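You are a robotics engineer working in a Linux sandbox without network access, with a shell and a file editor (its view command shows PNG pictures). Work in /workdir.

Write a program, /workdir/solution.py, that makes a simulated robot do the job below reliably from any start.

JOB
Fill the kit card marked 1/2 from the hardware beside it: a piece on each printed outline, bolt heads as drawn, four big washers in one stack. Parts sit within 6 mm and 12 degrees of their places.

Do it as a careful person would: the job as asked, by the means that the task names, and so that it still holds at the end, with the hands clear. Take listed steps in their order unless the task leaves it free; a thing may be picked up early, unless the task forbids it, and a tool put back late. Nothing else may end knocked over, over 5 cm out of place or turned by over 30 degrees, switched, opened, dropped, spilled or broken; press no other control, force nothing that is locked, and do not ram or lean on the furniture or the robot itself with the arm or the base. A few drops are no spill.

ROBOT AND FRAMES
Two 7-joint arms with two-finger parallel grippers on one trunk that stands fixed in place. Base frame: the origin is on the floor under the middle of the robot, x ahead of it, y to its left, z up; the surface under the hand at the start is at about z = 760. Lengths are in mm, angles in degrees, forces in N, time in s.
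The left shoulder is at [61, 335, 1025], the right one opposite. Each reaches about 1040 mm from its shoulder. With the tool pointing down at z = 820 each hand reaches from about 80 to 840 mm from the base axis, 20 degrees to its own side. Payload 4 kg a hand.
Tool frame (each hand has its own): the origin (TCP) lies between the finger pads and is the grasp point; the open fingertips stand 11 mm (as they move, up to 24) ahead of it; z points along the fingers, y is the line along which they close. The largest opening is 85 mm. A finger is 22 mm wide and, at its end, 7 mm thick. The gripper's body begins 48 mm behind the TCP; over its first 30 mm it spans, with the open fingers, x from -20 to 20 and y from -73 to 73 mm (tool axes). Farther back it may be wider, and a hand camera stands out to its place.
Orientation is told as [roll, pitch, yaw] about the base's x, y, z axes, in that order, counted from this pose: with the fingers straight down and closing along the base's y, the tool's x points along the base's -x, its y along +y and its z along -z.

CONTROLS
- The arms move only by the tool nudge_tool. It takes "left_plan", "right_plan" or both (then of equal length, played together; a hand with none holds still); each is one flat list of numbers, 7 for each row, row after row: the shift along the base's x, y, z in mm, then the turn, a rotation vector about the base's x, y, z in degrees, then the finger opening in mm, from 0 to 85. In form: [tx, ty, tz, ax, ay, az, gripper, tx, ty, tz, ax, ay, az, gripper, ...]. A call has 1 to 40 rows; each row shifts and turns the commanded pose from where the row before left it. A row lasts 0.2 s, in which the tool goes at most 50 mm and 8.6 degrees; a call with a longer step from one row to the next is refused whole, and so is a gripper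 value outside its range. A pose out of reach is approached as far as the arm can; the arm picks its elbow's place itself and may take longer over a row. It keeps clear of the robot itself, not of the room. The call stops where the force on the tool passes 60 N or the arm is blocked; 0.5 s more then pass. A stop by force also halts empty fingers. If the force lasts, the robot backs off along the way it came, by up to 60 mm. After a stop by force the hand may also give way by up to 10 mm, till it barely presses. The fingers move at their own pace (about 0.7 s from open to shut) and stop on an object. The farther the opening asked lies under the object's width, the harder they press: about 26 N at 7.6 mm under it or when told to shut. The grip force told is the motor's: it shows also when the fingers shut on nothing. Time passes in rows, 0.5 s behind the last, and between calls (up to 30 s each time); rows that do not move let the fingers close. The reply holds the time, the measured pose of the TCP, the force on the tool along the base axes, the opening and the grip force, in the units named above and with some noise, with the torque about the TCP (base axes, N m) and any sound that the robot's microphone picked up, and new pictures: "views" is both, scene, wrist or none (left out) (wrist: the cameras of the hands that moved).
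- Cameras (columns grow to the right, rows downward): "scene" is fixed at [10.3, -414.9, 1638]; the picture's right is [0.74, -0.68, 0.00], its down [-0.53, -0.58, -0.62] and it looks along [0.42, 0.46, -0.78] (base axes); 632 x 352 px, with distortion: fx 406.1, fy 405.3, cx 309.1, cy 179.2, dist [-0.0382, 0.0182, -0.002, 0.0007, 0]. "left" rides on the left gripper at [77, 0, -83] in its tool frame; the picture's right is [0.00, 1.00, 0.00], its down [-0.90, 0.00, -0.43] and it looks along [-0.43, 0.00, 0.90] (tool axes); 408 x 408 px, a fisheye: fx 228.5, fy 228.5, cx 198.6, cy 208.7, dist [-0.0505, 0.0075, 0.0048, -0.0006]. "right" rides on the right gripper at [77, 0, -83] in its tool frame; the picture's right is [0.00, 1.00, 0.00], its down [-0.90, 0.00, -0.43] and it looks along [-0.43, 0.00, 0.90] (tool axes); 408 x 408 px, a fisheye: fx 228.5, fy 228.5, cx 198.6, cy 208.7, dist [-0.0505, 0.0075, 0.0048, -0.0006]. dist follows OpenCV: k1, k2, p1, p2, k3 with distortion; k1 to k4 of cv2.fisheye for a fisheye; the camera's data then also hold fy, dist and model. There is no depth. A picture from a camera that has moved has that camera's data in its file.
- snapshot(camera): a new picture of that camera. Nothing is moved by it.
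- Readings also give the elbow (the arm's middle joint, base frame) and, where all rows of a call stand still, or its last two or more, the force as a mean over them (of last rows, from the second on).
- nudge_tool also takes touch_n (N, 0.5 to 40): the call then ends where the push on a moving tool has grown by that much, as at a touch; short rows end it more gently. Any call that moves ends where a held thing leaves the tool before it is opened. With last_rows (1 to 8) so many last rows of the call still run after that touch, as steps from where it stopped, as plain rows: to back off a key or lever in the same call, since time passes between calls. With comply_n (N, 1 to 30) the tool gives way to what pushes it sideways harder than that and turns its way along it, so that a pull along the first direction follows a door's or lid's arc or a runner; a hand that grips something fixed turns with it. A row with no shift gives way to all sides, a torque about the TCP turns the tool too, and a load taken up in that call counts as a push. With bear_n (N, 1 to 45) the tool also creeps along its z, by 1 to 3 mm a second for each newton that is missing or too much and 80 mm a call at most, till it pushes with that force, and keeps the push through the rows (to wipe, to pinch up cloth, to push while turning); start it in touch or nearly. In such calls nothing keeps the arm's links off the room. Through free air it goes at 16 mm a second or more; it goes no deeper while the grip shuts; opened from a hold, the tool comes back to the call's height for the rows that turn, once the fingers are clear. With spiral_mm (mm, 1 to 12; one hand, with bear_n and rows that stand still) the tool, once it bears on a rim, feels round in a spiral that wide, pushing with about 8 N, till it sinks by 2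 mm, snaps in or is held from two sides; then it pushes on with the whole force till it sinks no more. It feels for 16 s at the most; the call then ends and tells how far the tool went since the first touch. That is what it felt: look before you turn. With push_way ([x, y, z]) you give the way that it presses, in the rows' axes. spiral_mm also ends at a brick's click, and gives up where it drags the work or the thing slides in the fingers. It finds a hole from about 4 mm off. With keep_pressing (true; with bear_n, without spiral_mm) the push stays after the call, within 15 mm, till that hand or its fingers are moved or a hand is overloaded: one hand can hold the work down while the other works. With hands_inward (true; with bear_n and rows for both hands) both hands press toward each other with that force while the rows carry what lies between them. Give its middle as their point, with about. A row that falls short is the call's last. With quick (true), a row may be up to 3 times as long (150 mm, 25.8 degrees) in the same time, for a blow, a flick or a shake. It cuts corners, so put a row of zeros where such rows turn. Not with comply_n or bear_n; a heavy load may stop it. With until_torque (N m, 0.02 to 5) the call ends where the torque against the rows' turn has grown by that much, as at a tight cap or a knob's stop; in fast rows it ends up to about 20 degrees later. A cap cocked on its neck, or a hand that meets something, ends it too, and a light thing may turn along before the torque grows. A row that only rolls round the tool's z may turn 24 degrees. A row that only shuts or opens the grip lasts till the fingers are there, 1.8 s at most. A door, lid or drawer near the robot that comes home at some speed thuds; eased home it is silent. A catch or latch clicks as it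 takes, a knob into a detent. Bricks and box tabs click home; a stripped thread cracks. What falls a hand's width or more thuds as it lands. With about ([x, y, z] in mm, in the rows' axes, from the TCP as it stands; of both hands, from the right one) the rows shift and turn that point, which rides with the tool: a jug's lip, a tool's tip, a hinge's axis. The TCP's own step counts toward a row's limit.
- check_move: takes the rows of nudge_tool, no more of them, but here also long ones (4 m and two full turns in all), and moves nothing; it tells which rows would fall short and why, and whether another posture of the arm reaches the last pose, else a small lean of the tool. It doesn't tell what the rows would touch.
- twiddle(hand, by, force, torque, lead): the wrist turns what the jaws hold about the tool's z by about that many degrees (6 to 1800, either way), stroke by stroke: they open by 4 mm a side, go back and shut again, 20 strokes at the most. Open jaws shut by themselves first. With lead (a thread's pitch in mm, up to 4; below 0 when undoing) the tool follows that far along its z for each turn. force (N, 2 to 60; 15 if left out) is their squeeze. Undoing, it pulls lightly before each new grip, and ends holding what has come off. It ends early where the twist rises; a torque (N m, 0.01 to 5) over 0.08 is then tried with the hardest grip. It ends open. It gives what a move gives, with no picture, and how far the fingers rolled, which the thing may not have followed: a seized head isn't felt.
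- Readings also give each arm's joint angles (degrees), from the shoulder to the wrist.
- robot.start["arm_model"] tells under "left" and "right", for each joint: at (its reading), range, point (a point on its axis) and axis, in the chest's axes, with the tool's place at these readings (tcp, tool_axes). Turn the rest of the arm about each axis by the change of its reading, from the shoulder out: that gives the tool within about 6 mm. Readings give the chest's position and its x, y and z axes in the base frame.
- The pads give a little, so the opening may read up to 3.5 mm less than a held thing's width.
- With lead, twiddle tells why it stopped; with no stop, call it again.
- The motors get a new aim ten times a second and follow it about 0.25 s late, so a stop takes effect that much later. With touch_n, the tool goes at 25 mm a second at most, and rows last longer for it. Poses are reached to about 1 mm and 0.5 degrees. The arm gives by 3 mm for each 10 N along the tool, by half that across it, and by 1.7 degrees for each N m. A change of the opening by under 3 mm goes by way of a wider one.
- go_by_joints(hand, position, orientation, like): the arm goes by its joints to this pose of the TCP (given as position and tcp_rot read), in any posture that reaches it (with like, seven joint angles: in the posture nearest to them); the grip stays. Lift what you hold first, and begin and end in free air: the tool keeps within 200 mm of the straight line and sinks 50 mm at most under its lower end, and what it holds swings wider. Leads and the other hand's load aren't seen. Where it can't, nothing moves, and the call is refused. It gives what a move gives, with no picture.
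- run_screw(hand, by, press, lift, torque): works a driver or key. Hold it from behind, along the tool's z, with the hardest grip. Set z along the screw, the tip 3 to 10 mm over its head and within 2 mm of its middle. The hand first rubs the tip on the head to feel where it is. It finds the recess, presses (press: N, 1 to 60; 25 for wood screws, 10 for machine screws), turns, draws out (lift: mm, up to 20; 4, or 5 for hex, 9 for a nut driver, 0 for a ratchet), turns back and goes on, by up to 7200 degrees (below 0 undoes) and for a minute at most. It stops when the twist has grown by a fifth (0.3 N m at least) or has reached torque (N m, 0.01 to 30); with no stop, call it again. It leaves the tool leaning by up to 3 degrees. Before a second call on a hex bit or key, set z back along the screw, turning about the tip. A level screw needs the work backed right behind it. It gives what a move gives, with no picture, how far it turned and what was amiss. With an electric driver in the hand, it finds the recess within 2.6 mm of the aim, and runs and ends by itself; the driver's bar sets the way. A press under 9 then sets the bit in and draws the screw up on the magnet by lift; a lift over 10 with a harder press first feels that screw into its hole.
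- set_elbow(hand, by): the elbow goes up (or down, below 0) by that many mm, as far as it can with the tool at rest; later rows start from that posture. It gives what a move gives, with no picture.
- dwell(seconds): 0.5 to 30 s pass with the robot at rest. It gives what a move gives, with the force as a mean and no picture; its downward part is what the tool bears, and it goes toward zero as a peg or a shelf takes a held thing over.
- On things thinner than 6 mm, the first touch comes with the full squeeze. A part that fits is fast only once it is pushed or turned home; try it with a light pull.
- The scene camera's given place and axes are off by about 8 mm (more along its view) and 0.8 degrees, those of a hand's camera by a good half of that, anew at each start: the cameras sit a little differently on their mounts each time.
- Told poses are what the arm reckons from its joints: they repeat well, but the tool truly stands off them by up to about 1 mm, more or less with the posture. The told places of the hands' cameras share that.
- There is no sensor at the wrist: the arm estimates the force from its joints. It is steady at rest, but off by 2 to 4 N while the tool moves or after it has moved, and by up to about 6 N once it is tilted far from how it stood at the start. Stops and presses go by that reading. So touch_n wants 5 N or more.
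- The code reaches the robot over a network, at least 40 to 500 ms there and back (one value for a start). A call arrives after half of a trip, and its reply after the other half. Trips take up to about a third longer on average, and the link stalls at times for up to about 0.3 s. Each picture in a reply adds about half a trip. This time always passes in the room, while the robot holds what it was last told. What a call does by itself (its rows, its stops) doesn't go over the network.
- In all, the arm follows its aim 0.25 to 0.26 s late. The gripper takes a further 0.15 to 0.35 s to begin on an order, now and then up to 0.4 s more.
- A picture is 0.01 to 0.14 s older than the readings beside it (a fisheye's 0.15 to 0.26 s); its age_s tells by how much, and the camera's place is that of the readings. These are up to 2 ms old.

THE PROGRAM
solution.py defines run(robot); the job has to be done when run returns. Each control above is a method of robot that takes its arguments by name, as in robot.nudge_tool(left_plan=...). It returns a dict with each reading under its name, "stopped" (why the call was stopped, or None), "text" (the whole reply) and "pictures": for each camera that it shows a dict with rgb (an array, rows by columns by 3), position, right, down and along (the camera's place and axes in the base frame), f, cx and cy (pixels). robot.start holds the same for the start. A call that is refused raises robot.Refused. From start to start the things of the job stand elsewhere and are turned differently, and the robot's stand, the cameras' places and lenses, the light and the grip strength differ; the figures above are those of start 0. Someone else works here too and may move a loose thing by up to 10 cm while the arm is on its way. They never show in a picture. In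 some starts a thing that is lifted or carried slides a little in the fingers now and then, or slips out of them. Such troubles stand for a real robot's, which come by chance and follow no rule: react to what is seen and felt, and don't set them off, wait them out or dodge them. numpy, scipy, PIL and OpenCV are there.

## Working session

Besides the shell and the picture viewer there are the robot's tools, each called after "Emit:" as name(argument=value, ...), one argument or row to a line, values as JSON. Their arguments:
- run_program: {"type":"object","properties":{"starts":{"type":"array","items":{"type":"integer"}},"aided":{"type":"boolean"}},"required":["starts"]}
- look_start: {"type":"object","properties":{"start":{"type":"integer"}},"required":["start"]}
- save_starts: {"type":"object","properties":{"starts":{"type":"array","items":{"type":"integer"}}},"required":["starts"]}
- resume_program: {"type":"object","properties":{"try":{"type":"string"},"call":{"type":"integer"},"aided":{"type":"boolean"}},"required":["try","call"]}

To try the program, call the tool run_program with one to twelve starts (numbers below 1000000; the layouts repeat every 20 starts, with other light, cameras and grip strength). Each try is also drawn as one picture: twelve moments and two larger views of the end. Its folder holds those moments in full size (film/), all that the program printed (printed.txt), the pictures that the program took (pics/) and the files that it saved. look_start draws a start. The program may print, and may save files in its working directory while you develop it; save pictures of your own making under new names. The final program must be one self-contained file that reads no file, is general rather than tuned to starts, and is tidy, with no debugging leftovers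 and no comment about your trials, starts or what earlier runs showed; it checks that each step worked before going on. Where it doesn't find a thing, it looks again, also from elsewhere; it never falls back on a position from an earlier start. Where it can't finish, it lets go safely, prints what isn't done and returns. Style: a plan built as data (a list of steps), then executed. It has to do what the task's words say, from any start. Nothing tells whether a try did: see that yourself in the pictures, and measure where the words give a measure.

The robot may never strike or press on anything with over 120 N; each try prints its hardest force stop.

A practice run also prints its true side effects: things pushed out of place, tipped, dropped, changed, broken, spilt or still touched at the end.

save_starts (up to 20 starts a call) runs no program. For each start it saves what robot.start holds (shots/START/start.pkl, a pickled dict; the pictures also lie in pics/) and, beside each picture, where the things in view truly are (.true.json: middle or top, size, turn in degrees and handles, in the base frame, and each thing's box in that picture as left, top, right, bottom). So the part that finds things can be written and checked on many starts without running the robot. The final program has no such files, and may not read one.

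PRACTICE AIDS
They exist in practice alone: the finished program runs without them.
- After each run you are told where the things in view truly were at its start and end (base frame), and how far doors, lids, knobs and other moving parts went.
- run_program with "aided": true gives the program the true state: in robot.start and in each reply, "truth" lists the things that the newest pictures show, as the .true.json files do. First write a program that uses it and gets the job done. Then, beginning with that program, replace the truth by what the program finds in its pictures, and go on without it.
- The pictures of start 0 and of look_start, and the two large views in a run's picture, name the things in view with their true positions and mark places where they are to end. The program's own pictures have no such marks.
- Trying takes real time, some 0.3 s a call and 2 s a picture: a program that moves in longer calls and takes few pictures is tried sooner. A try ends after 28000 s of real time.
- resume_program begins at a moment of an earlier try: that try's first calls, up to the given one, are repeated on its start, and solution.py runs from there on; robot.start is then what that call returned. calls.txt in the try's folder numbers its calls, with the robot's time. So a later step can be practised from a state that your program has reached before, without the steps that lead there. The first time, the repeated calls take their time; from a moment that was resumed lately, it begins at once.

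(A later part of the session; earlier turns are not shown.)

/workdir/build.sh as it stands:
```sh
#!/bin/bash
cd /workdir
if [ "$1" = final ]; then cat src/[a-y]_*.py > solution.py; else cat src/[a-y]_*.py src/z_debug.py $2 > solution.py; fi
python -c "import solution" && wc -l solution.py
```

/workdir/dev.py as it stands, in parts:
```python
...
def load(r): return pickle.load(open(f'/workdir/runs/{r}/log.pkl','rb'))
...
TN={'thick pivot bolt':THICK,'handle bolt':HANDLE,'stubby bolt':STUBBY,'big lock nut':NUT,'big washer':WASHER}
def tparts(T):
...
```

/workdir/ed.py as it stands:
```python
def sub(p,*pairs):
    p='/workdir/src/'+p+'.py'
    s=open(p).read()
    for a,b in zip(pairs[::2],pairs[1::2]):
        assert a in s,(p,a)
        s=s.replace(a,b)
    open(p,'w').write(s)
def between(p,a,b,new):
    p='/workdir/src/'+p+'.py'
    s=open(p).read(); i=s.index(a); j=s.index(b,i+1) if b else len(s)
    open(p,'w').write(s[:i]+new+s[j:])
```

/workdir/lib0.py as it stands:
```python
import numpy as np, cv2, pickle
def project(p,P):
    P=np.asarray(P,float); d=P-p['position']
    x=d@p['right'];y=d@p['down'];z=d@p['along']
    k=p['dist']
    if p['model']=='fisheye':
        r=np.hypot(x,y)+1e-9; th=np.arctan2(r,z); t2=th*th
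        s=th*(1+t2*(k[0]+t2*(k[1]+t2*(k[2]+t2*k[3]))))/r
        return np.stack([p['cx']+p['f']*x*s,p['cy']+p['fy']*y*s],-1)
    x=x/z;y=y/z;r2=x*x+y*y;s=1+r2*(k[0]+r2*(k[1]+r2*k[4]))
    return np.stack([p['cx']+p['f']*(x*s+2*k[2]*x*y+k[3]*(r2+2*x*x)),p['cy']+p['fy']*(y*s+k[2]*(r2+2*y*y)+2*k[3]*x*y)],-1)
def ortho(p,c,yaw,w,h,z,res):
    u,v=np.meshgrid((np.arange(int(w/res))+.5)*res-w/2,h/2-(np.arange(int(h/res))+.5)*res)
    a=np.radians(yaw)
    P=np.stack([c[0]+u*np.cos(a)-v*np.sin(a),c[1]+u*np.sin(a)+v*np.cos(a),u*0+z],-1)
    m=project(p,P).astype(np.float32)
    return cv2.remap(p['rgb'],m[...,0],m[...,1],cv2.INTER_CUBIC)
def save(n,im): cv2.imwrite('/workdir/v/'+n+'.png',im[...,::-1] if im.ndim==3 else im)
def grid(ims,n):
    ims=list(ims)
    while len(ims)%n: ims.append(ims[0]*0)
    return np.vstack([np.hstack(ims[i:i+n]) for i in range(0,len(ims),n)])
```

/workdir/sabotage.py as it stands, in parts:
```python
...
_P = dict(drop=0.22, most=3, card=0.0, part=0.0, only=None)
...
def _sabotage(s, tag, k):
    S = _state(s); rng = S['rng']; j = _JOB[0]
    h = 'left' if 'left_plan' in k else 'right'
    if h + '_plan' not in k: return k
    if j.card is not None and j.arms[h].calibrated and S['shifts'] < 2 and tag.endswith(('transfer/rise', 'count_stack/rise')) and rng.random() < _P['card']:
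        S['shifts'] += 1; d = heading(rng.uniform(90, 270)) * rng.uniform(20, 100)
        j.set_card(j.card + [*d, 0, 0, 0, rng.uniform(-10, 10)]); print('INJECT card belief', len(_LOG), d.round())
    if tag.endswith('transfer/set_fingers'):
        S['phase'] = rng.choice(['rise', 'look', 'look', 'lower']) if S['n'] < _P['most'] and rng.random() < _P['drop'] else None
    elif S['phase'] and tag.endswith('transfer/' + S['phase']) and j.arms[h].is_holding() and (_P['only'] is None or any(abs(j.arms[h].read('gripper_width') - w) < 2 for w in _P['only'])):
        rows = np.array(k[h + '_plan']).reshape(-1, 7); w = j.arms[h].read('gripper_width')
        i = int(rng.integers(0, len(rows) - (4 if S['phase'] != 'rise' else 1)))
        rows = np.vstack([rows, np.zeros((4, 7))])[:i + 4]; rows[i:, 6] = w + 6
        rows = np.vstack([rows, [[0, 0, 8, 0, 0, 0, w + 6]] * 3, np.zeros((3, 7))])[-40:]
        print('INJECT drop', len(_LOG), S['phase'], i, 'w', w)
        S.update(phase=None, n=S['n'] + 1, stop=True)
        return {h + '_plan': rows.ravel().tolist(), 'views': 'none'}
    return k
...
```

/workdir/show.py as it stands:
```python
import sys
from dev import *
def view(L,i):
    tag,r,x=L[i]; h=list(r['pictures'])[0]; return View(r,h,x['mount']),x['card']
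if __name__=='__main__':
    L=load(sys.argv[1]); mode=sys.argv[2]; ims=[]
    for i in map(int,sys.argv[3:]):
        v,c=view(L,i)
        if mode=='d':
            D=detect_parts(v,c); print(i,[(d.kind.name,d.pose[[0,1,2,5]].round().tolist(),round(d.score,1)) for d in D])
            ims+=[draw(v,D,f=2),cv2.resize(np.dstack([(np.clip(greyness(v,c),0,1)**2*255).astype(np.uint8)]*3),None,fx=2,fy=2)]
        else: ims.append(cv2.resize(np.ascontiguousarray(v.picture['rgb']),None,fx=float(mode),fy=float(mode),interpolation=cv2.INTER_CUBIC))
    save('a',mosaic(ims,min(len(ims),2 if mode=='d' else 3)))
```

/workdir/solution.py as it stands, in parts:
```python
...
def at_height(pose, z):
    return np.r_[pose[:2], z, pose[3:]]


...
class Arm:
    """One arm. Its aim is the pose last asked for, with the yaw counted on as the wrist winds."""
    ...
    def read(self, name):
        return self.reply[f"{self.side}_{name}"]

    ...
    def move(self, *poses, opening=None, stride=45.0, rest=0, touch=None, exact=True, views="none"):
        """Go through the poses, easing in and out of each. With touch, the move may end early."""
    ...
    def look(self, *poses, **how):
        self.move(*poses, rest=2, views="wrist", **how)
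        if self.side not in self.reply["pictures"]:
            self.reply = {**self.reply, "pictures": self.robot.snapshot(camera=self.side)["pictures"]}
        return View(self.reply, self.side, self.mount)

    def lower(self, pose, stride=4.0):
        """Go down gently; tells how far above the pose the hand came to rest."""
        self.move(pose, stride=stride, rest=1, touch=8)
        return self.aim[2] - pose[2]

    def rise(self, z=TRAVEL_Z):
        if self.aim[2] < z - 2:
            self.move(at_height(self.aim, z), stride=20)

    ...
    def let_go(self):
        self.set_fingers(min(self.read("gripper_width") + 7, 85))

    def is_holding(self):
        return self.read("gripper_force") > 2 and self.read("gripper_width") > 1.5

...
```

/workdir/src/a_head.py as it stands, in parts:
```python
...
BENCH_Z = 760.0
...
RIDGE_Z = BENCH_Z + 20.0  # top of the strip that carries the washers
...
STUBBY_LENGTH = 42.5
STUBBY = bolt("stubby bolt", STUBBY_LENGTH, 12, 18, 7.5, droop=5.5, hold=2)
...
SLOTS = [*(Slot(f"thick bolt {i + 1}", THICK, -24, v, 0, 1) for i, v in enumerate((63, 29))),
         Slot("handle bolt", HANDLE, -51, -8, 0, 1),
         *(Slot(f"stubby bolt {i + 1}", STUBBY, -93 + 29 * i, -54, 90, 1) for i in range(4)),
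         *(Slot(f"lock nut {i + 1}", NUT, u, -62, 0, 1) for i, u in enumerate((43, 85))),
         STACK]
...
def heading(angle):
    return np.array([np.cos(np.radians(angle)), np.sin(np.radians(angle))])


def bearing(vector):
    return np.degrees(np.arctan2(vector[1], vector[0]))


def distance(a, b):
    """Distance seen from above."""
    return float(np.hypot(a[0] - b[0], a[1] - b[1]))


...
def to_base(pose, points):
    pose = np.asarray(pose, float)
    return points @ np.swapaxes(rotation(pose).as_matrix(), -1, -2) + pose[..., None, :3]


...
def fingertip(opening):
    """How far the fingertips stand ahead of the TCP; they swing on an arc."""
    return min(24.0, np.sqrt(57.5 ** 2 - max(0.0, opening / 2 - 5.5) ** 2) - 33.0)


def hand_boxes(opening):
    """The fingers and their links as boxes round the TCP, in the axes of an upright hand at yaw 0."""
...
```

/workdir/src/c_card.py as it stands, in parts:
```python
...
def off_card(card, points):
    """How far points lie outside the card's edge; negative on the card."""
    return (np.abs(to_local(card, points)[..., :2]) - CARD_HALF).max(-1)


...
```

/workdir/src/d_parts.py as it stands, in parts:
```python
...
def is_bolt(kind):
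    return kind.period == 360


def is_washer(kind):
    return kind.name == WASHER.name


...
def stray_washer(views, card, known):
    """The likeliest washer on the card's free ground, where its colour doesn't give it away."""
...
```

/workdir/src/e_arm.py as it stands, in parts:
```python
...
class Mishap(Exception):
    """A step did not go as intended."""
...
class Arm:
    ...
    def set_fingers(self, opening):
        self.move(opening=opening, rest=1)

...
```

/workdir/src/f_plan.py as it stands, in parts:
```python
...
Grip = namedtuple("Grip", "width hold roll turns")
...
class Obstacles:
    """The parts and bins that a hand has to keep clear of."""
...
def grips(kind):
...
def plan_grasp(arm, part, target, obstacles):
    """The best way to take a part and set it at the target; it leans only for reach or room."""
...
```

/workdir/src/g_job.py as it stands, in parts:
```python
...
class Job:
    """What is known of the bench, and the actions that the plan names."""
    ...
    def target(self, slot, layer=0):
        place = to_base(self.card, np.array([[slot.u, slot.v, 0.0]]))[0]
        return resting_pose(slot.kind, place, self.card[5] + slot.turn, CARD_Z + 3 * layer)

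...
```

Emit:
run_program(
  starts=[40,41,42,43,45,47],
  aided=true,
)

```text
start 40: the program ran to its end; ended at 541 s after 207 calls; force stops 0; side effects: none; picture: runs/014_start40/film.png
truly, at the start (base frame, mm): pivot hardware card middle [514.0, -2.0, 761.0], turned -86.0 degrees; thick pivot bolt middle [485.0, 175.0, 770.0], turned 3.0 degrees; thick pivot bolt middle [480.0, 235.0, 770.0], turned -2.0 degrees; handle bolt middle [477.0, 371.0, 768.0], turned -24.0 degrees; stubby bolt middle [403.0, -187.0, 768.0], turned -11.0 degrees; stubby bolt middle [451.0, -230.0, 768.0], turned 8.0 degrees; stubby bolt middle [408.0, -305.0, 768.0], turned 4.0 degrees; stubby bolt middle [470.0, -171.0, 768.0], turned 28.0 degrees; big lock nut middle [532.0, -242.0, 768.0], turned 164.0 degrees; big lock nut middle [495.0, -390.0, 768.0], turned 37.0 degrees; big washer middle [603.0, -187.0, 781.0], turned -91.0 degrees; big washer middle [603.0, -237.0, 781.0], turned -91.0 degrees; big washer middle [602.0, -287.0, 781.0], turned -91.0 degrees; big washer middle [602.0, -337.0, 781.0], turned -91.0 degrees; washer strip middle [602.0, -262.0, 770.0], turned -91.0 degrees; reject bin middle [740.0, 125.0, 805.0], turned 90.0 degrees
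truly, at the end (base frame, mm): pivot hardware card middle [514.0, -2.0, 761.0], turned -86.0 degrees; thick pivot bolt middle [577.0, 27.0, 773.0], turned -86.0 degrees; thick pivot bolt middle [540.0, 24.0, 773.0], turned -87.0 degrees; handle bolt middle [503.0, 48.0, 770.0], turned -86.0 degrees; stubby bolt middle [454.0, 57.0, 770.0], turned 5.0 degrees; stubby bolt middle [456.0, 28.0, 770.0], turned 4.0 degrees; stubby bolt middle [458.0, 0.0, 770.0], turned 3.0 degrees; stubby bolt middle [453.0, 87.0, 770.0], turned 4.0 degrees; big lock nut middle [455.0, -50.0, 771.0], turned 154.0 degrees; big lock nut middle [458.0, -91.0, 771.0], turned 34.0 degrees; big washer middle [517.0, -89.0, 764.0], turned -86.0 degrees; big washer middle [517.0, -89.0, 767.0], turned -86.0 degrees; big washer middle [517.0, -89.0, 770.0], turned -86.0 degrees; big washer middle [517.0, -89.0, 773.0], turned -86.0 degrees; washer strip middle [602.0, -262.0, 770.0], turned -91.0 degrees; battery fan vanes middle [789.0, 292.0, 1025.0], turned to 0.0 degrees (shut 0.0, open 180.0)
truly, parts that move: battery fan vanes turns from 0 (shut) to 180 (open) degrees: 0 at the start, 0 to 0 on the way, 0 at the end; battery fan speed dial turns from 0 (shut) to 120 (open) degrees: 0 at the start, 0 to 0 on the way, 0 at the end
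INJECT drop 38 rise 1 w 11.9
handle bolt: the left hand stopped short (injected: the held thing left); looking again
INJECT drop 53 lower 6 w 11.9
handle bolt: the fingers are 0 mm apart where 12 mm were due; looking again
The card is filled.
calls 208 pics 81

start 41: the program ran to its end; ended at 615 s after 202 calls; force stops 0; side effects: none; picture: runs/014_start41/film.png
truly, at the start (base frame, mm): pivot hardware card middle [427.0, -96.0, 761.0], turned 98.0 degrees; thick pivot bolt middle [435.0, 75.0, 770.0], turned 3.0 degrees; thick pivot bolt middle [399.0, 173.0, 770.0], turned 19.0 degrees; handle bolt middle [382.0, 296.0, 768.0], turned 171.0 degrees; stubby bolt middle [355.0, -287.0, 768.0], turned -11.0 degrees; stubby bolt middle [365.0, -339.0, 768.0], turned 17.0 degrees; stubby bolt middle [368.0, -392.0, 768.0], turned 16.0 degrees; stubby bolt middle [454.0, -327.0, 768.0], turned 13.0 degrees; big lock nut middle [484.0, -459.0, 768.0], turned -91.0 degrees; big lock nut middle [426.0, -379.0, 768.0], turned 19.0 degrees; big washer middle [545.0, -316.0, 781.0], turned -89.0 degrees; big washer middle [546.0, -366.0, 781.0], turned -89.0 degrees; big washer middle [547.0, -416.0, 781.0], turned -89.0 degrees; big washer middle [548.0, -466.0, 781.0], turned -89.0 degrees; battery fan vanes middle [739.0, 192.0, 1025.0], turned to 0.0 degrees (shut 0.0, open 180.0); washer strip middle [546.0, -391.0, 770.0], turned -89.0 degrees
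truly, at the end (base frame, mm): pivot hardware card middle [427.0, -96.0, 761.0], turned 98.0 degrees; thick pivot bolt middle [401.0, -123.0, 773.0], turned 99.0 degrees; thick pivot bolt middle [366.0, -128.0, 773.0], turned 98.0 degrees; handle bolt middle [441.0, -144.0, 770.0], turned 98.0 degrees; stubby bolt middle [480.0, -94.0, 770.0], turned -172.0 degrees; stubby bolt middle [490.0, -150.0, 770.0], turned -171.0 degrees; stubby bolt middle [493.0, -181.0, 770.0], turned -172.0 degrees; stubby bolt middle [486.0, -123.0, 770.0], turned -172.0 degrees; big lock nut middle [482.0, -44.0, 771.0], turned -82.0 degrees; big lock nut middle [476.0, -2.0, 771.0], turned 38.0 degrees; big washer middle [417.0, -9.0, 764.0], turned -71.0 degrees; big washer middle [416.0, -9.0, 767.0], turned -82.0 degrees; big washer middle [416.0, -9.0, 770.0], turned -82.0 degrees; big washer middle [416.0, -9.0, 773.0], turned -82.0 degrees; washer strip middle [546.0, -391.0, 770.0], turned -89.0 degrees; battery fan vanes middle [739.0, 192.0, 1025.0], turned to 0.0 degrees (shut 0.0, open 180.0)
truly, parts that move: battery fan vanes turns from 0 (shut) to 180 (open) degrees: 0 at the start, 0 to 0 on the way, 0 at the end
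INJECT drop 62 rise 0 w 23.9
lock nut 2: the right hand stopped short (injected: the held thing left); looking again
The card is filled.
calls 203 pics 75

start 42: the program ran to its end; ended at 481 s after 189 calls; force stops 0; side effects: none; picture: runs/014_start42/film.png
truly, at the start (base frame, mm): pivot hardware card middle [387.0, -52.0, 761.0], turned -94.0 degrees; thick pivot bolt middle [385.0, 125.0, 770.0], turned 3.0 degrees; thick pivot bolt middle [380.0, 185.0, 770.0], turned -2.0 degrees; handle bolt middle [386.0, 326.0, 768.0], turned 170.0 degrees; stubby bolt middle [300.0, -235.0, 768.0], turned -14.0 degrees; stubby bolt middle [299.0, -289.0, 768.0], turned 28.0 degrees; stubby bolt middle [307.0, -369.0, 768.0], turned -13.0 degrees; stubby bolt middle [402.0, -271.0, 768.0], turned 44.0 degrees; big lock nut middle [403.0, -339.0, 768.0], turned 73.0 degrees; big lock nut middle [322.0, -415.0, 768.0], turned -160.0 degrees; big washer middle [471.0, -234.0, 781.0], turned -89.0 degrees; big washer middle [472.0, -284.0, 781.0], turned -89.0 degrees; big washer middle [473.0, -334.0, 781.0], turned -89.0 degrees; big washer middle [474.0, -384.0, 781.0], turned -89.0 degrees; thin long bolt middle [651.0, -540.0, 780.0], turned -42.0 degrees; thin long bolt middle [693.0, -521.0, 815.0], turned 109.0 degrees
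truly, at the end (base frame, mm): pivot hardware card middle [387.0, -52.0, 761.0], turned -94.0 degrees; thick pivot bolt middle [452.0, -33.0, 773.0], turned -94.0 degrees; thick pivot bolt middle [417.0, -29.0, 773.0], turned -93.0 degrees; handle bolt middle [383.0, -1.0, 770.0], turned -93.0 degrees; stubby bolt middle [341.0, 43.0, 770.0], turned -4.0 degrees; stubby bolt middle [335.0, -14.0, 770.0], turned -4.0 degrees; stubby bolt middle [333.0, -43.0, 770.0], turned -3.0 degrees; stubby bolt middle [337.0, 15.0, 770.0], turned -4.0 degrees; big lock nut middle [323.0, -92.0, 771.0], turned 87.0 degrees; big lock nut middle [320.0, -134.0, 771.0], turned -154.0 degrees; big washer middle [380.0, -139.0, 764.0], turned -94.0 degrees; big washer middle [380.0, -139.0, 767.0], turned -94.0 degrees; big washer middle [380.0, -139.0, 770.0], turned -94.0 degrees; big washer middle [380.0, -139.0, 773.0], turned -94.0 degrees; washer strip middle [472.0, -309.0, 770.0], turned -89.0 degrees; battery fan vanes middle [689.0, 242.0, 1025.0], turned to 0.0 degrees (shut 0.0, open 180.0)
truly, parts that move: battery fan vanes turns from 0 (shut) to 180 (open) degrees: 0 at the start, 0 to 0 on the way, 0 at the end
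The card is filled.
calls 190 pics 66

start 43: the program ran to its end; ended at 651 s after 228 calls; force stops 0; side effects: none; picture: runs/014_start43/film.png
truly, at the start (base frame, mm): pivot hardware card middle [508.0, -18.0, 761.0], turned -92.0 degrees; thick pivot bolt middle [481.0, 176.0, 770.0], turned -19.0 degrees; thick pivot bolt middle [497.0, 252.0, 770.0], turned -179.0 degrees; handle bolt middle [523.0, 306.0, 768.0], turned 6.0 degrees; stubby bolt middle [412.0, -185.0, 768.0], turned -6.0 degrees; stubby bolt middle [428.0, -235.0, 768.0], turned 6.0 degrees; stubby bolt middle [502.0, -332.0, 768.0], turned -17.0 degrees; stubby bolt middle [493.0, -185.0, 768.0], turned 51.0 degrees; big lock nut middle [528.0, -245.0, 768.0], turned -50.0 degrees; big lock nut middle [380.0, -339.0, 768.0], turned -87.0 degrees; big washer middle [585.0, -222.0, 781.0], turned -87.0 degrees; big washer middle [588.0, -272.0, 781.0], turned -87.0 degrees; big washer middle [590.0, -322.0, 781.0], turned -87.0 degrees; big washer middle [592.0, -371.0, 781.0], turned -87.0 degrees; washer strip middle [589.0, -297.0, 770.0], turned -87.0 degrees; thin long bolt middle [751.0, -490.0, 780.0], turned -42.0 degrees
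truly, at the end (base frame, mm): pivot hardware card middle [508.0, -18.0, 761.0], turned -92.0 degrees; thick pivot bolt middle [572.0, 4.0, 773.0], turned -92.0 degrees; thick pivot bolt middle [538.0, 4.0, 773.0], turned -92.0 degrees; handle bolt middle [503.0, 35.0, 770.0], turned -92.0 degrees; stubby bolt middle [454.0, -10.0, 770.0], turned -3.0 degrees; stubby bolt middle [458.0, 77.0, 770.0], turned -2.0 degrees; stubby bolt middle [457.0, 48.0, 770.0], turned -2.0 degrees; stubby bolt middle [455.0, 21.0, 770.0], turned -1.0 degrees; big lock nut middle [445.0, -58.0, 771.0], turned -32.0 degrees; big lock nut middle [443.0, -101.0, 771.0], turned -93.0 degrees; big washer middle [504.0, -104.0, 764.0], turned -92.0 degrees; big washer middle [504.0, -104.0, 767.0], turned -92.0 degrees; big washer middle [504.0, -104.0, 770.0], turned -92.0 degrees; big washer middle [504.0, -104.0, 773.0], turned -92.0 degrees; washer strip middle [589.0, -297.0, 770.0], turned -87.0 degrees; battery fan vanes middle [789.0, 292.0, 1025.0], turned to 0.0 degrees (shut 0.0, open 180.0)
truly, parts that move: battery fan vanes turns from 0 (shut) to 180 (open) degrees: 0 at the start, 0 to 0 on the way, 0 at the end
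INJECT drop 18 rise 1 w 16.0
thick bolt 1: the left hand stopped short (injected: the held thing left); looking again
INJECT drop 31 rise 0 w 16.0
thick bolt 1: the left hand stopped short (injected: the held thing left); looking again
INJECT drop 44 look 9 w 16.0
thick bolt 1: the left hand stopped short (injected: the held thing left); looking again
The card is filled.
calls 229 pics 92

start 45: the program ran to its end; ended at 1705 s after 517 calls; force stops 0; side effects: none; picture: runs/014_start45/film.png
truly, at the start (base frame, mm): pivot hardware card middle [561.0, 22.0, 761.0], turned -93.0 degrees; thick pivot bolt middle [535.0, 225.0, 770.0], turned 3.0 degrees; thick pivot bolt middle [530.0, 285.0, 770.0], turned -2.0 degrees; handle bolt middle [511.0, 397.0, 768.0], turned 123.0 degrees; stubby bolt middle [450.0, -136.0, 768.0], turned -2.0 degrees; stubby bolt middle [456.0, -191.0, 768.0], turned 5.0 degrees; stubby bolt middle [461.0, -282.0, 768.0], turned 9.0 degrees; stubby bolt middle [536.0, -165.0, 768.0], turned 21.0 degrees; big lock nut middle [569.0, -227.0, 768.0], turned 132.0 degrees; big lock nut middle [494.0, -348.0, 768.0], turned -25.0 degrees; big washer middle [635.0, -158.0, 781.0], turned -83.0 degrees; big washer middle [641.0, -208.0, 781.0], turned -83.0 degrees; big washer middle [647.0, -257.0, 781.0], turned -83.0 degrees; big washer middle [652.0, -307.0, 781.0], turned -83.0 degrees; washer strip middle [644.0, -232.0, 770.0], turned -83.0 degrees; reject bin middle [790.0, 175.0, 805.0], turned 90.0 degrees
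truly, at the end (base frame, mm): 
truly, parts that move: battery fan vanes turns from 0 (shut) to 180 (open) degrees: 0 at the start, 0 to 0 on the way, 0 at the end; battery fan speed dial turns from 0 (shut) to 120 (open) degrees: 0 at the start, 0 to 0 on the way, 0 at the end
INJECT drop 30 lower 1 w 15.6
thick bolt 2: the fingers are 0 mm apart where 16 mm were due; looking again
INJECT drop 97 rise 1 w 42.8
stubby bolt 3: the right hand stopped short (injected: the held thing left); looking again
INJECT drop 134 look 1 w 30.4
washer stack: the right hand stopped short (injected: the held thing left); looking again
washer stack: the fingers met something above the washer; looking again
washer stack: the fingers met something above the washer; looking again
washer stack: the fingers met something above the washer; looking again
washer stack: the fingers met something above the washer; looking again
washer stack: the fingers met something above the washer; looking again
washer stack: the fingers met something above the washer; looking again
washer stack: the fingers met something above the washer; looking again
washer stack: the fingers are 0 mm apart where 30 mm were due; looking again
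fill: the right hand stopped short (stopped in row 3 (right hand): the held thing left the tool; the commanded pose is now the measured one)
washer stack: the fingers met something above the washer; looking again
washer stack: the fingers met something above the washer; looking again
washer stack: the fingers met something above the washer; looking again
washer stack: the fingers met something above the washer; looking again
washer stack: the fingers met something above the washer; looking again
washer stack: the fingers met something above the washer; looking again
washer stack: the fingers met something above the washer; looking again
washer stack: the fingers are 0 mm apart where 30 mm were due; looking again
fill: the right hand stopped short (stopped in row 3 (right hand): the held thing left the tool; the commanded pose is now the measured one)
washer stack: the fingers met something above the washer; looking again
washer stack: the fingers met something above the washer; looking again
washer stack: the fingers met something above the washer; looking again
washer stack: the fingers met something above the washer; looking again
washer stack: the fingers met something above the washer; looking again
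fill: the right hand stopped short (out of reach)
Not done: washer stack
calls 518 pics 294

start 47: the program ran to its end; ended at 711 s after 241 calls; force stops 0; side effects: none; picture: runs/014_start47/film.png
truly, at the start (base frame, mm): pivot hardware card middle [444.0, 37.0, 761.0], turned -100.0 degrees; thick pivot bolt middle [435.0, 225.0, 770.0], turned 3.0 degrees; thick pivot bolt middle [430.0, 285.0, 770.0], turned -2.0 degrees; handle bolt middle [453.0, 400.0, 768.0], turned -112.0 degrees; stubby bolt middle [367.0, -135.0, 768.0], turned -11.0 degrees; stubby bolt middle [452.0, -234.0, 768.0], turned -2.0 degrees; stubby bolt middle [354.0, -196.0, 768.0], turned -27.0 degrees; stubby bolt middle [470.0, -167.0, 768.0], turned 21.0 degrees; big lock nut middle [492.0, -337.0, 768.0], turned -67.0 degrees; big lock nut middle [435.0, -281.0, 768.0], turned 61.0 degrees; big washer middle [556.0, -160.0, 781.0], turned -90.0 degrees; big washer middle [555.0, -210.0, 781.0], turned -90.0 degrees; big washer middle [555.0, -260.0, 781.0], turned -90.0 degrees; big washer middle [555.0, -310.0, 781.0], turned -90.0 degrees; washer strip middle [555.0, -235.0, 770.0], turned -90.0 degrees; battery fan vanes middle [738.0, 342.0, 1025.0], turned to 0.0 degrees (shut 0.0, open 180.0)
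truly, at the end (base frame, mm): pivot hardware card middle [444.0, 37.0, 761.0], turned -100.0 degrees; thick pivot bolt middle [511.0, 48.0, 773.0], turned -100.0 degrees; thick pivot bolt middle [475.0, 56.0, 773.0], turned -100.0 degrees; handle bolt middle [445.0, 89.0, 770.0], turned -100.0 degrees; stubby bolt middle [405.0, 138.0, 770.0], turned -10.0 degrees; stubby bolt middle [391.0, 52.0, 770.0], turned -10.0 degrees; stubby bolt middle [395.0, 82.0, 770.0], turned -10.0 degrees; stubby bolt middle [401.0, 109.0, 770.0], turned -9.0 degrees; big lock nut middle [368.0, -37.0, 771.0], turned -40.0 degrees; big lock nut middle [375.0, 4.0, 771.0], turned 81.0 degrees; big washer middle [426.0, -49.0, 764.0], turned -100.0 degrees; big washer middle [426.0, -49.0, 767.0], turned -100.0 degrees; big washer middle [426.0, -49.0, 773.0], turned -100.0 degrees; washer strip middle [555.0, -235.0, 770.0], turned -90.0 degrees; battery fan vanes middle [738.0, 342.0, 1025.0], turned to 0.0 degrees (shut 0.0, open 180.0); battery fan middle [712.0, 374.0, 959.0], turned 40.0 degrees
truly, parts that move: battery fan vanes turns from 0 (shut) to 180 (open) degrees: 0 at the start, 0 to 0 on the way, 0 at the end; battery fan speed dial turns from 0 (shut) to 120 (open) degrees: 0 at the start, 0 to 0 on the way, 0 at the end
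INJECT drop 39 look 4 w 12.2
handle bolt: the left hand stopped short (injected: the held thing left); looking again
INJECT drop 194 lower 6 w 23.9
lock nut 2: the fingers are 0 mm apart where 24 mm were due; looking again
INJECT drop 208 rise 0 w 23.9
lock nut 2: the right hand stopped short (injected: the held thing left); looking again
The card is filled.
calls 242 pics 96
```

```bash
cd /workdir && python - <<'E'
from dev import *
L=load('014_start45'); last=None
for i,(tag,r,x) in enumerate(L):
    if i<130: continue
    W=[(t['centre'],t['tilt']) for t in r['truth'] if t['name']=='big washer' and t['centre'][0]>600 and -290<t['centre'][1]]
    if W and W!=last: print(i,tag,W); last=W
print([t for t in L[0][1]['truth'] if 'strip' in t['name']])
E
grep -v "fit_card\|None" runs/014_start45/out.txt | sed -e 's/J \[[^]]*\]//' | awk '/^146 /,/^150 /' | cut -c1-190 | head -12; grep -n -B7 -A3 "left the tool" runs/014_start45/out.txt | head -12| cut -c1-200;  grep "^[0-9]" runs/014_start45/out.txt | tail -7 | cut -c1-190; python show.py 014_start45 2 146 147 2>&1 | tail -1
```

```text
130 fill/improve/transfer [([641.0, -208.0, 781.0], 0), ([647.0, -257.0, 781.0], 0)]
133 improve/transfer/rise [([641.0, -208.0, 806.0], 0), ([647.0, -257.0, 781.0], 0)]
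134 improve/transfer/look [([647.0, -257.0, 781.0], 0)]
[{'name': 'washer strip', 'centre': [644.0, -232.0, 770.0], 'size': [200.0, 44.0, 20.0], 'yaw': -83.0, 'tilt': 0, 'foot_top_z': [760.0, 780.0]}]
146 transfer/look_down_on/look r 473.4 [545.1, -156.9, 860.3] [0.0, 0.0, 150.1]  F [0.2, -1.2, 1.3] w 85.2  PIC
     confirm_part washer[592.1, -184.0, 761.5, 0.0]:3.36 0.0s
     plan_grasp ([592.1, -184.0, 783.9, 0.0, 0.0, 150.0], [554.4, -65.7, 790.3, 0.0, 0.0, 146.6], 46, 30) 0.0s
147 fill/improve/transfer r 475.2 [592.3, -184.0, 825.9] [0.0, -0.1, 150.1]  F [1.0, 0.0, 0.6] w 46.4  
148 improve/transfer/lower r 478.0 [592.8, -183.3, 793.2] [-0.4, 0.2, 149.6]  F [0.3, -1.5, -0.1] w 46.4 stopped in row 10 (right hand): the force on the tool changed by as much as was asked
149 fill/withdraw/rise r 479.4 [592.1, -184.0, 825.9] [-0.3, 0.2, 149.6]  F [0.3, -1.2, -0.6] w 46.4  
150 count_stack/look_down_on/look r 481.8 [506.9, -38.6, 860.0] [-0.3, 0.2, 149.6]  F [0.3, -3.0, -1.1] w 85.2  PIC
925-     plan_grasp ([592.3, -184.1, 783.9, 0.0, 0.0, 210.0], [554.5, -65.8, 790.3, 0.0, 0.0, 206.6], 46, 30) 0.0s
926-279 transfer/look_down_on/look r 913.2 [544.6, -211.6, 859.7] [-0.1, -0.3, -150.1] J [13, 37, -1, 91, 0, 52, 16] F [0.7, -1.1, -1.1] w 85.2  PIC
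927-     confirm_part washer[592.1, -184.1, 761.5, 0.0]:3.23 0.0s
928-     plan_grasp ([592.1, -184.1, 783.9, 0.0, 0.0, 210.0], [554.5, -65.8, 790.3, 0.0, 0.0, 206.6], 46, 30) 0.0s
929-280 fill/improve/transfer r 915.0 [592.2, -184.2, 825.3] [-0.1, -0.3, -149.7] J [15, 45, 0, 81, 0, 54, 15] F [0.5, -1.4, -0.1] w 46.4  
930-281 improve/transfer/lower r 918.0 [592.5, -184.1, 784.7] [0.2, 0.4, -149.7] J [15, 48, 0, 83, 1, 48, 15] F [0.3, -1.8, 0.6] w 46.4  
931-282 improve/transfer/set_fingers r 920.0 [593.0, -183.2, 786.9] [0.2, 0.5, -149.7] J [15, 48, 0, 83, 0, 48, 15] F [-0.4, -2.2, 3.8] w 0.0  
932:283 fill/withdraw/rise r 921.2 [592.7, -184.5, 793.2] [0.3, 0.6, -149.7] J [15, 48, 0, 83, 1, 48, 15] F [-2.1, 0.9, 1.1] w 0.0 stopped in row 3 (right hand): the held thing left the tool; the comm
933-284 withdraw/rise r 922.6 [591.1, -184.8, 823.7] [0.2, 0.4, -149.7] J [15, 45, -1, 82, 1, 52, 15] F [1.4, -1.5, -1.7] w 0.0  
934-285 park r 925.1 [369.3, -185.2, 1029.4] [0.2, -0.1, -149.8] J [22, 6, -4, 103, 1, 71, 4] F [0.3, 0.4, 0.2] w 85.2  
935-286 park/untwist r 926.8 [370.1, -279.3, 1030.2] [0.0, -0.2, 179.9] J [13, 2, 5, 107, 0, 71, -9] F [0.4, -0.3, -0.9] w 85.2  
--
511 count_stack/look_down_on/look r 1690.7 [506.8, -36.7, 859.9] [-0.5, 0.5, 149.8] J [40, 40, 11, 84, -8, 55, -57] F [0.2, -2.5, -0.7] w 85.2  PIC
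512 fill/count_stack r 1692.6 [554.7, -66.0, 816.2] [0.3, -0.2, 146.7] J [34, 47, 11, 79, -10, 55, -54] F [0.5, -0.9, 0.7] w 0.0  
513 fill/count_stack/lower r 1696.4 [554.8, -65.5, 789.4] [-0.1, -0.1, 146.3] J [34, 49, 11, 81, -11, 51, -54] F [0.2, -1.5, 6.3] w 0.0  
514 fill/count_stack/rise r 1697.7 [554.4, -65.5, 821.6] [-0.1, -0.1, 146.4] J [34, 47, 11, 79, -10, 55, -54] F [-0.5, -2.1, -1.9] w 0.0  
515 withdraw/rise r 1698.8 [554.4, -65.5, 826.4] [-0.1, -0.1, 146.4] J [34, 46, 11, 79, -10, 56, -54] F [0.4, -3.8, -0.6] w 0.0  
516 park r 1701.2 [370.1, -66.1, 1029.6] [-0.1, -0.1, 146.3] J [49, 15, 12, 93, -3, 73, -71] F [0.8, -1.4, -0.1] w 84.8  
517 park/untwist r 1705.2 [370.1, -279.8, 1030.2] [-0.3, 0.0, 180.0] J [13, 2, 5, 107, 0, 70, -8] F [-0.2, -1.5, 0.4] w 84.8  
IndexError: list index out of range
```

```bash
cd /workdir && python show.py 014_start45 1.5 129 146 140; python - <<'E'
from dev import *
L=load('014_start45'); last=None
for i,(tag,r,x) in enumerate(L):
    if not 133<i<300: continue
    W=sorted((t['name'],t['centre'],t['tilt']) for t in r['truth'] if t['name'] in TN and distance(t['centre'],(592,-184))<75)
    if len(W)>2 and W!=last: print(i,tag,W); last=W
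E
```

```text
(no output)
```

View /workdir/v/a.png

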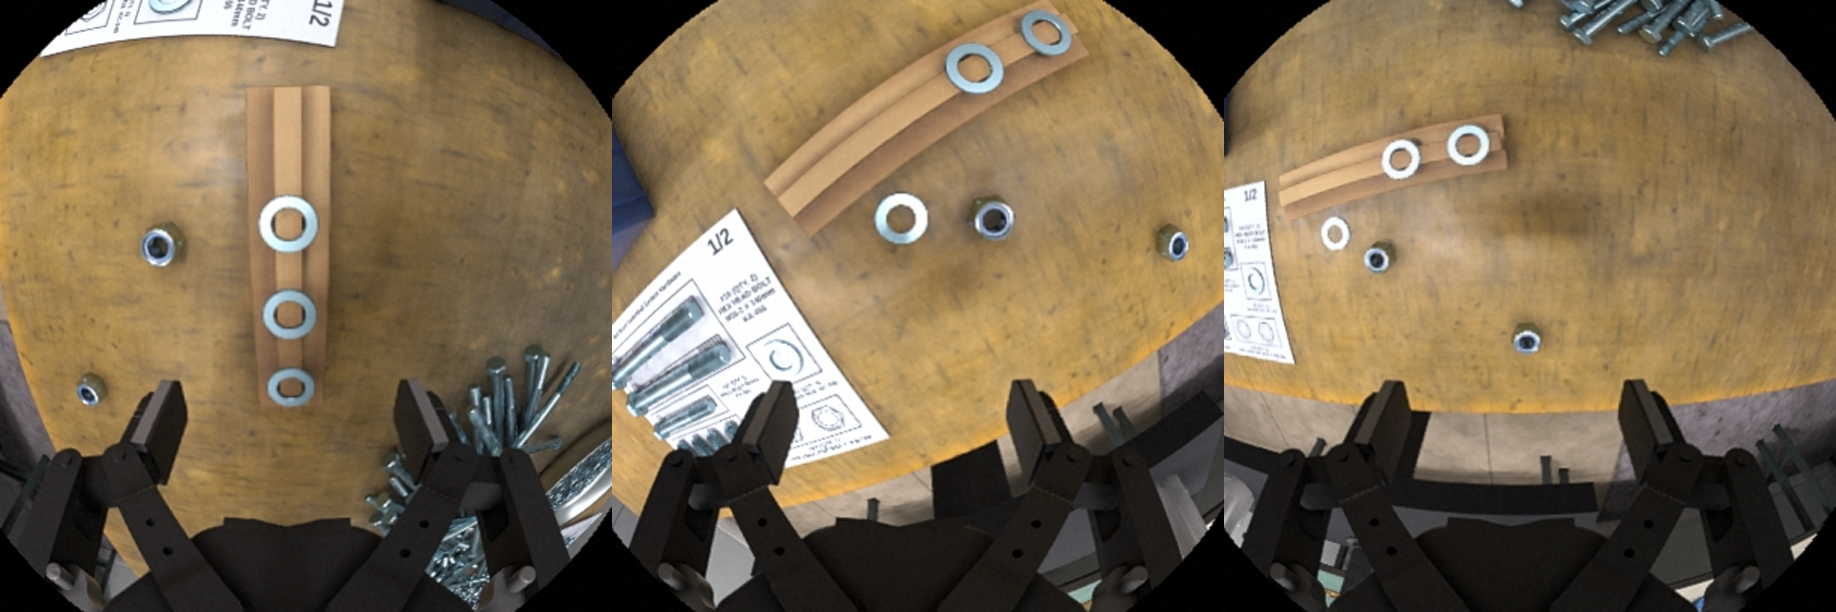

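```bash
cd /workdir && cat > exp1.py <<'E'
def run(robot):
    arm = Arm(robot, 'right')
    def washer():
        arm.look()
        return min([t for t in arm.reply['truth'] if t['name'] == 'big washer'], key=lambda t: distance(t['centre'], (592, -184)))
    for z, op in ((784.2, 40), (783.4, 40), (782.8, 40), (782.2, 40), (781.5, 40), (780.5, 40), (779.5, 40), (782.8, 46), (782.2, 46), (781.5, 46), (780.5, 46)):
        arm.move(np.array([570, -195, 830, 0, 0, 210.]), opening=85)
        t = washer()
        p = np.array([*t['centre'][:2], z, 0, 0, 210.])
        arm.move(at_height(p, 815), opening=op)
        arm.lower(p); a = (arm.read('position')[2], arm.read('contact_force')[2], bool(arm.reply['stopped']))
        try:
            arm.move(opening=0, rest=1, exact=False); b = (arm.read('position')[2], arm.read('contact_force')[2], arm.read('gripper_width'))
            arm.rise(815); u = washer()
            print(z, op, t['centre'], a, b, 'lifted', arm.read('gripper_width'), round(arm.read('position')[2] - u['centre'][2], 1), u['tilt'])
            if arm.is_holding():
                arm.lower(at_height(p, 783)); arm.let_go(); arm.rise(815)
        except Mishap as m:
            print(z, op, a, b, m); arm.rise(815)
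E
cat src/[a-y]_*.py exp1.py > solution.py
```

```text
(no output)
```

Emit:
resume_program(
  try="014_start45",
  call=146,
  aided=true,
)

```text
start 45: the program crashed; ended at 511 s after 22 calls; force stops 0; side effects: none; picture: runs/015_start45/film.png
truly, at the start (base frame, mm): pivot hardware card middle [561.0, 22.0, 761.0], turned -93.0 degrees; thick pivot bolt middle [535.0, 225.0, 770.0], turned 3.0 degrees; thick pivot bolt middle [530.0, 285.0, 770.0], turned -2.0 degrees; handle bolt middle [511.0, 397.0, 768.0], turned 123.0 degrees; stubby bolt middle [450.0, -136.0, 768.0], turned -2.0 degrees; stubby bolt middle [456.0, -191.0, 768.0], turned 5.0 degrees; stubby bolt middle [461.0, -282.0, 768.0], turned 9.0 degrees; stubby bolt middle [536.0, -165.0, 768.0], turned 21.0 degrees; big lock nut middle [569.0, -227.0, 768.0], turned 132.0 degrees; big lock nut middle [494.0, -348.0, 768.0], turned -25.0 degrees; big washer middle [635.0, -158.0, 781.0], turned -83.0 degrees; big washer middle [641.0, -208.0, 781.0], turned -83.0 degrees; big washer middle [647.0, -257.0, 781.0], turned -83.0 degrees; big washer middle [652.0, -307.0, 781.0], turned -83.0 degrees; washer strip middle [644.0, -232.0, 770.0], turned -83.0 degrees; reject bin middle [790.0, 175.0, 805.0], turned 90.0 degrees
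truly, at the end (base frame, mm): 
truly, parts that move: battery fan vanes turns from 0 (shut) to 180 (open) degrees: 0 at the start, 0 to 0 on the way, 0 at the end; battery fan speed dial turns from 0 (shut) to 120 (open) degrees: 0 at the start, 0 to 0 on the way, 0 at the end
784.2 40 [592.0, -183.0, 761.0] (783.7, -0.1, False) (783.8, -0.6, 30.4) lifted 30.4 21.8 180
783.4 40 [592.0, -183.0, 761.0] (783.2, -0.6, False) (783.7, 0.2, 30.4) lifted 30.4 22.5 180
Traceback (most recent call last):
  File "solution.py", line 1241, in run
    t = washer()
  File "solution.py", line 1238, in washer
    return min([t for t in arm.reply['truth'] if t['name'] == 'big washer'], key=lambda t: distance(t['centre'], (592, -184)))
ValueError: min() iterable argument is empty
```

```bash
cd /workdir && cat > exp1.py <<'E'
def run(robot):
    arm = Arm(robot, 'right')
    for z, op in ((783.0, 40), (782.4, 40), (781.7, 40), (781, 40), (780, 40), (778, 40), (783, 46), (782.2, 46), (781.5, 46), (780.5, 46), (778, 46), (784.5, 40), (785.2, 40)):
        p = np.array([592, -183, z, 0, 0, 210.])
        arm.move(at_height(p, 815), opening=op)
        arm.lower(p); a = (arm.read('position')[2], arm.read('contact_force')[2], bool(arm.reply['stopped']))
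        try:
            arm.move(opening=0, rest=1, exact=False); b = (arm.read('position')[2], arm.read('contact_force')[2], arm.read('gripper_width'))
            arm.rise(815)
            print(z, op, a, b, 'lifted', arm.read('gripper_width'))
            if arm.is_holding():
                arm.lower(at_height(p, 784)); arm.let_go(); arm.rise(815)
        except Mishap as m:
            print(z, op, a, b, m); arm.rise(815)
E
cat src/[a-y]_*.py exp1.py > solution.py
```

```text
(no output)
```

Emit:
resume_program(
  try="014_start45",
  call=146,
)

```text
start 45: the program ran to its end; ended at 638 s after 89 calls; force stops 0; side effects: none; picture: runs/016_start45/film.png
truly, at the start (base frame, mm): pivot hardware card middle [561.0, 22.0, 761.0], turned -93.0 degrees; thick pivot bolt middle [535.0, 225.0, 770.0], turned 3.0 degrees; thick pivot bolt middle [530.0, 285.0, 770.0], turned -2.0 degrees; handle bolt middle [511.0, 397.0, 768.0], turned 123.0 degrees; stubby bolt middle [450.0, -136.0, 768.0], turned -2.0 degrees; stubby bolt middle [456.0, -191.0, 768.0], turned 5.0 degrees; stubby bolt middle [461.0, -282.0, 768.0], turned 9.0 degrees; stubby bolt middle [536.0, -165.0, 768.0], turned 21.0 degrees; big lock nut middle [569.0, -227.0, 768.0], turned 132.0 degrees; big lock nut middle [494.0, -348.0, 768.0], turned -25.0 degrees; big washer middle [635.0, -158.0, 781.0], turned -83.0 degrees; big washer middle [641.0, -208.0, 781.0], turned -83.0 degrees; big washer middle [647.0, -257.0, 781.0], turned -83.0 degrees; big washer middle [652.0, -307.0, 781.0], turned -83.0 degrees; washer strip middle [644.0, -232.0, 770.0], turned -83.0 degrees; reject bin middle [790.0, 175.0, 805.0], turned 90.0 degrees
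truly, at the end (base frame, mm): 
783.0 40 (782.6, 1.5, False) (783.6, 3.6, 30.4) lifted 30.4
782.4 40 (782.6, 1.3, False) (783.7, 2.6, 30.4) lifted 30.4
781.7 40 (782.2, 1.8, False) (783.5, 2.8, 30.4) lifted 30.4
781 40 (782.5, 3.4, False) (783.8, 5.4, 30.4) lifted 30.4
780 40 (782.3, 5.7, False) (783.4, 6.4, 30.4) lifted 30.4
778 40 (782.3, 0.8, True) (783.7, 2.3, 30.4) lifted 30.4
783 46 (782.6, -1.2, False) (783.5, 1.3, 30.4) lifted 30.4
782.2 46 (782.5, 0.9, False) (783.6, 2.6, 30.4) lifted 30.4
781.5 46 (781.3, 1.0, False) (783.6, 2.2, 30.4) lifted 30.4
780.5 46 (781.3, 2.6, False) (783.6, 4.0, 30.4) lifted 30.4
778 46 (781.4, 4.5, False) (783.6, 9.5, 30.4) lifted 30.4
784.5 40 (783.8, -0.2, False) (784.3, 0.8, 30.4) lifted 30.4
785.2 40 (785.6, 1.7, False) (786.8, 4.1, 0.0) the right hand stopped short (stopped in row 3 (right hand): the held thing left the tool; the commanded pose is now the measured one)
```

```bash
cd /workdir && python - <<'E'
from ed import sub, between
sub('f_plan','''# A way to close the fingers on a part: its size between them, where along its axis they take it,
# the hand's roll, and the turns that the hand may have against the part.
''','''# A way to close the fingers on a part: its size between them, how far they stand off its middle
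# along the hand's heading, the hand's roll, and the turns that the hand may have against the part.
''','''    """The parts and bins that a hand has to keep clear of."""

    def __init__(self, parts, bins):
        points = np.vstack([np.empty((0, 3)), *map(surface_points, parts)])
''','''    """The parts, the bins and other low things that a hand has to keep clear of."""

    def __init__(self, parts, bins, others):
        points = np.vstack([*others, *map(surface_points, parts)])
''','grip.hold * heading(pose[5])','grip.hold * heading(yaw)',
'''    ground_gap = -2.3 if on_ridge else 0.2 if is_washer(kind) else 1.2
''','''    ground_gap = -2.3 if is_washer(kind) else 1.2  # at a flat washer, the fingertips press on the ground
''','5 * abs(grip.hold - kind.hold)','8 * abs(abs(grip.hold) - abs(kind.hold))')
between('f_plan','def grips','def holding_pose','''def grips(kind):
    if not is_bolt(kind):
        shifts = (0, 3.5, -3.5, 7, -7) if is_washer(kind) else (0,)
        return [Grip(kind.width, shift, 0, range(0, 360, kind.period)) for shift in shifts]
    endwise = [Grip(STUBBY_LENGTH, 0, 0, (90, 270))] if kind is STUBBY else []
    choices = itertools.product((0, 5, -5, 10, -10, 15, -15), (0, 4, -2), ((1, 0), (-1, 180)))
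    return endwise + [Grip(kind.width, sign * (kind.hold + shift), roll, (turn,))
                      for roll, shift, (sign, turn) in choices]


''')
sub('d_parts','def bin_points','''def strip_points(first, last):
    """Points on the strip's ridge and foot, as far as it may run on beyond two washers that it carries."""
    half = STRIP_LENGTH - 25 - distance(first, last) / 2
    profile = ((-22, 11), (-14, 11), (-7, 20), (0, 20), (7, 20), (14, 11), (22, 11))
    points = [(along, across, height) for along in np.arange(-half, half + 1, 5) for across, height in profile]
    return to_base(np.r_[(first + last)[:2] / 2, BENCH_Z, 0, 0, bearing(last - first)], np.reshape(points, (-1, 3)))


def bin_points''')
sub('a_head','CARD_HALF =','STRIP_LENGTH = 200.0\nCARD_HALF =')
sub('e_arm','return self.aim[2] - pose[2]','return self.read("position")[2] - pose[2]','self.move(at_height(self.aim, z), stride=20)','self.move(at_height(self.aim, z), stride=20, exact=False)')
sub('g_job','''        self.bins = np.empty((0, 3))
''','''        self.bins = self.strip = self.felt = np.empty((0, 3))
''','''        return Obstacles([part for part in self.loose + list(self.placed.values()) if part is not but], self.bins)
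''','''        return Obstacles([part for part in self.parts() if part is not but], self.bins, (self.strip, self.felt))
''','''    def obstacles(self''','''    def parts(self):
        return self.loose + list(self.placed.values())

    def obstacles(self''','stray_washer(views, self.card, self.loose + list(self.placed.values()))','stray_washer(views, self.card, self.parts())',
'''        on_ridge = [part for part in self.loose if part.pose[2] > RIDGE_Z]
        if len(on_ridge) > 1:
            first, last = max(itertools.combinations(on_ridge, 2), key=lambda two: distance(two[0].pose, two[1].pose))
            self.ridge_yaw = bearing(last.pose - first.pose)
        for part in on_ridge:
            part.pose[5] = self.ridge_yaw
''','''        self.note_strip()

    def note_strip(self):
        """The washers on the ridge tell how the strip lies. All washers are gripped square to it."""
        washers = [part.pose for part in self.loose if is_washer(part.kind)]
        pairs = list(itertools.combinations([pose for pose in washers if pose[2] > RIDGE_Z], 2))
        if pairs:
            first, last = max(pairs, key=lambda pair: distance(*pair))
            self.ridge_yaw, self.strip = bearing(last - first), strip_points(first, last)
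            self.strip = self.strip[off_card(self.card, self.strip) > 5]
        for pose in washers:
            pose[5] = self.ridge_yaw
''','''        if arm.lower(pick, stride=5) > 2.5:
            raise Mishap(f"the fingers met something above the {part.kind.name}")
''','''        if arm.lower(pick, stride=5) > 3:
            self.felt = np.vstack([self.felt, to_base(arm.aim, hand_boxes(opening)[[0, 4]].mean(1) - [0, 0, 19])])
            if not is_washer(part.kind):  # one that leans on the strip may still be had
                raise Mishap(f"the fingers met something above the {part.kind.name}")
''','count = round(arm.lower(at_height(probe, probe[2] - 2), stride=2.5) / 3 - 2 / 3)','count = round((arm.lower(probe, stride=2.5) - 2.5) / 3)')
sub('g_job','''            self.felt = np.vstack([self.felt, to_base(arm.aim, hand_boxes(opening)[[0, 4]].mean(1) - [0, 0, 19])])
''','''            tips = np.array([[0, sign * (opening / 2 + 4), -fingertip(opening)] for sign in (1, -1)])
            self.felt = np.vstack([self.felt, to_base(arm.aim, tips)])
''')
E
cat > sab_w.py <<'E'
_P.update(drop=0.5, most=3, only=(30,))
E
./build.sh dev "sabotage.py sab_w.py"; python - <<'E'
from dev import *
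# planning sanity check on a ridge washer
L=load('014_start45')
class R: start=L[128][1]; Refused=Exception
j=Job(R); j.card=L[128][2]['card']; j.loose=tparts(L[0][1]['truth']); j.note_strip()
arm=j.arms['right']
for p in j.loose:
    s=[s for s in SLOTS if s.kind is p.kind][0]; t=time.time()
    g=plan_grasp(arm if p.pose[1]<0 else j.arms['left'],p,j.target(s),j.obstacles(but=p)); print(p.kind.name,p.pose,g.pick,g.place,g.opening,g.width,round(time.time()-t,2))
E
```

```text
1356 solution.py
thick bolt [535.  225.  770.    0.    1.7   3. ] [529.  224.7 785.2   0.    0.  183. ] [626.5  47.2 788.4   0.    0.   86.6] 32 16 0.02
thick bolt [530.  285.  770.    0.    1.7  -2. ] [524.  285.2 785.2   0.    0.  178. ] [626.5  47.2 788.4   0.    0.   86.6] 32 16 0.02
handle bolt [511.  397.  767.5   0.    2.  123. ] [513.5 393.2 785.2   0.    0.  123. ] [557.1  76.9 788.4   0.    0.  266.6] 28 12 0.03
stubby bolt [ 450.  -136.   767.8    0.     5.5   -2. ] [ 450.  -136.   783.5    0.     0.   268. ] [513.5 117.1 786.7   0.    0.  266.6] 58.5 42.5 0.01
stubby bolt [ 456.  -191.   767.8    0.     5.5    5. ] [ 456.  -191.   783.5    0.     0.   275. ] [513.5 117.1 786.7   0.    0.  266.6] 58.5 42.5 0.01
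stubby bolt [ 461.  -282.   767.8    0.     5.5    9. ] [ 461.  -282.   783.5    0.     0.   279. ] [513.5 117.1 786.7   0.    0.  266.6] 58.5 42.5 0.01
stubby bolt [ 536.  -165.   767.8    0.     5.5   21. ] [ 537.9 -164.3  785.2    0.     0.   201. ] [515.5 117.  788.4   0.    0.  176.6] 28 12 0.01
lock nut [ 569. -227.  768.    0.    0.  132.] [ 569.  -227.   785.2    0.     0.   252. ] [497.3 -18.1 788.4   0.    0.  266.6] 40 24 0.01
lock nut [ 494. -348.  768.    0.    0.  -25.] [ 494.  -348.   785.2    0.     0.   275. ] [497.3 -18.1 788.4   0.    0.  266.6] 40 24 0.01
washer [ 635.  -158.   781.5    0.     0.   -83.5] [ 635.  -158.   801.4    0.     0.   276.5] [554.6 -65.7 787.3   0.    0.  266.6] 46 30 0.01
washer [ 641.  -208.   781.5    0.     0.   -83.5] [ 641.  -208.   801.4    0.     0.   276.5] [554.6 -65.7 787.3   0.    0.  266.6] 46 30 0.01
washer [ 647.  -257.   781.5    0.     0.   -83.5] [ 647.  -257.   801.4    0.     0.   276.5] [554.6 -65.7 787.3   0.    0.  266.6] 46 30 0.01
washer [ 652.  -307.   781.5    0.     0.   -83.5] [ 652.  -307.   801.4    0.     0.   276.5] [554.6 -65.7 787.3   0.    0.  266.6] 46 30 0.01
```

```bash
cd /workdir && python - <<'E'
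from ed import sub
sub('e_arm','self.move(opening=opening, rest=1)','self.move(opening=opening, rest=1, exact=False)')
s=open('sabotage.py').read()
s=s.replace("['rise', 'look', 'look', 'lower']","_P.get('phases', ['rise', 'look', 'look', 'lower'])")
open('sabotage.py','w').write(s)
E
echo "_P.update(drop=0.6, most=3, only=(30,), phases=['look']*5+['lower'])" > sab_w.py; ./build.sh dev "sabotage.py sab_w.py"
```

```text
1356 solution.py
```

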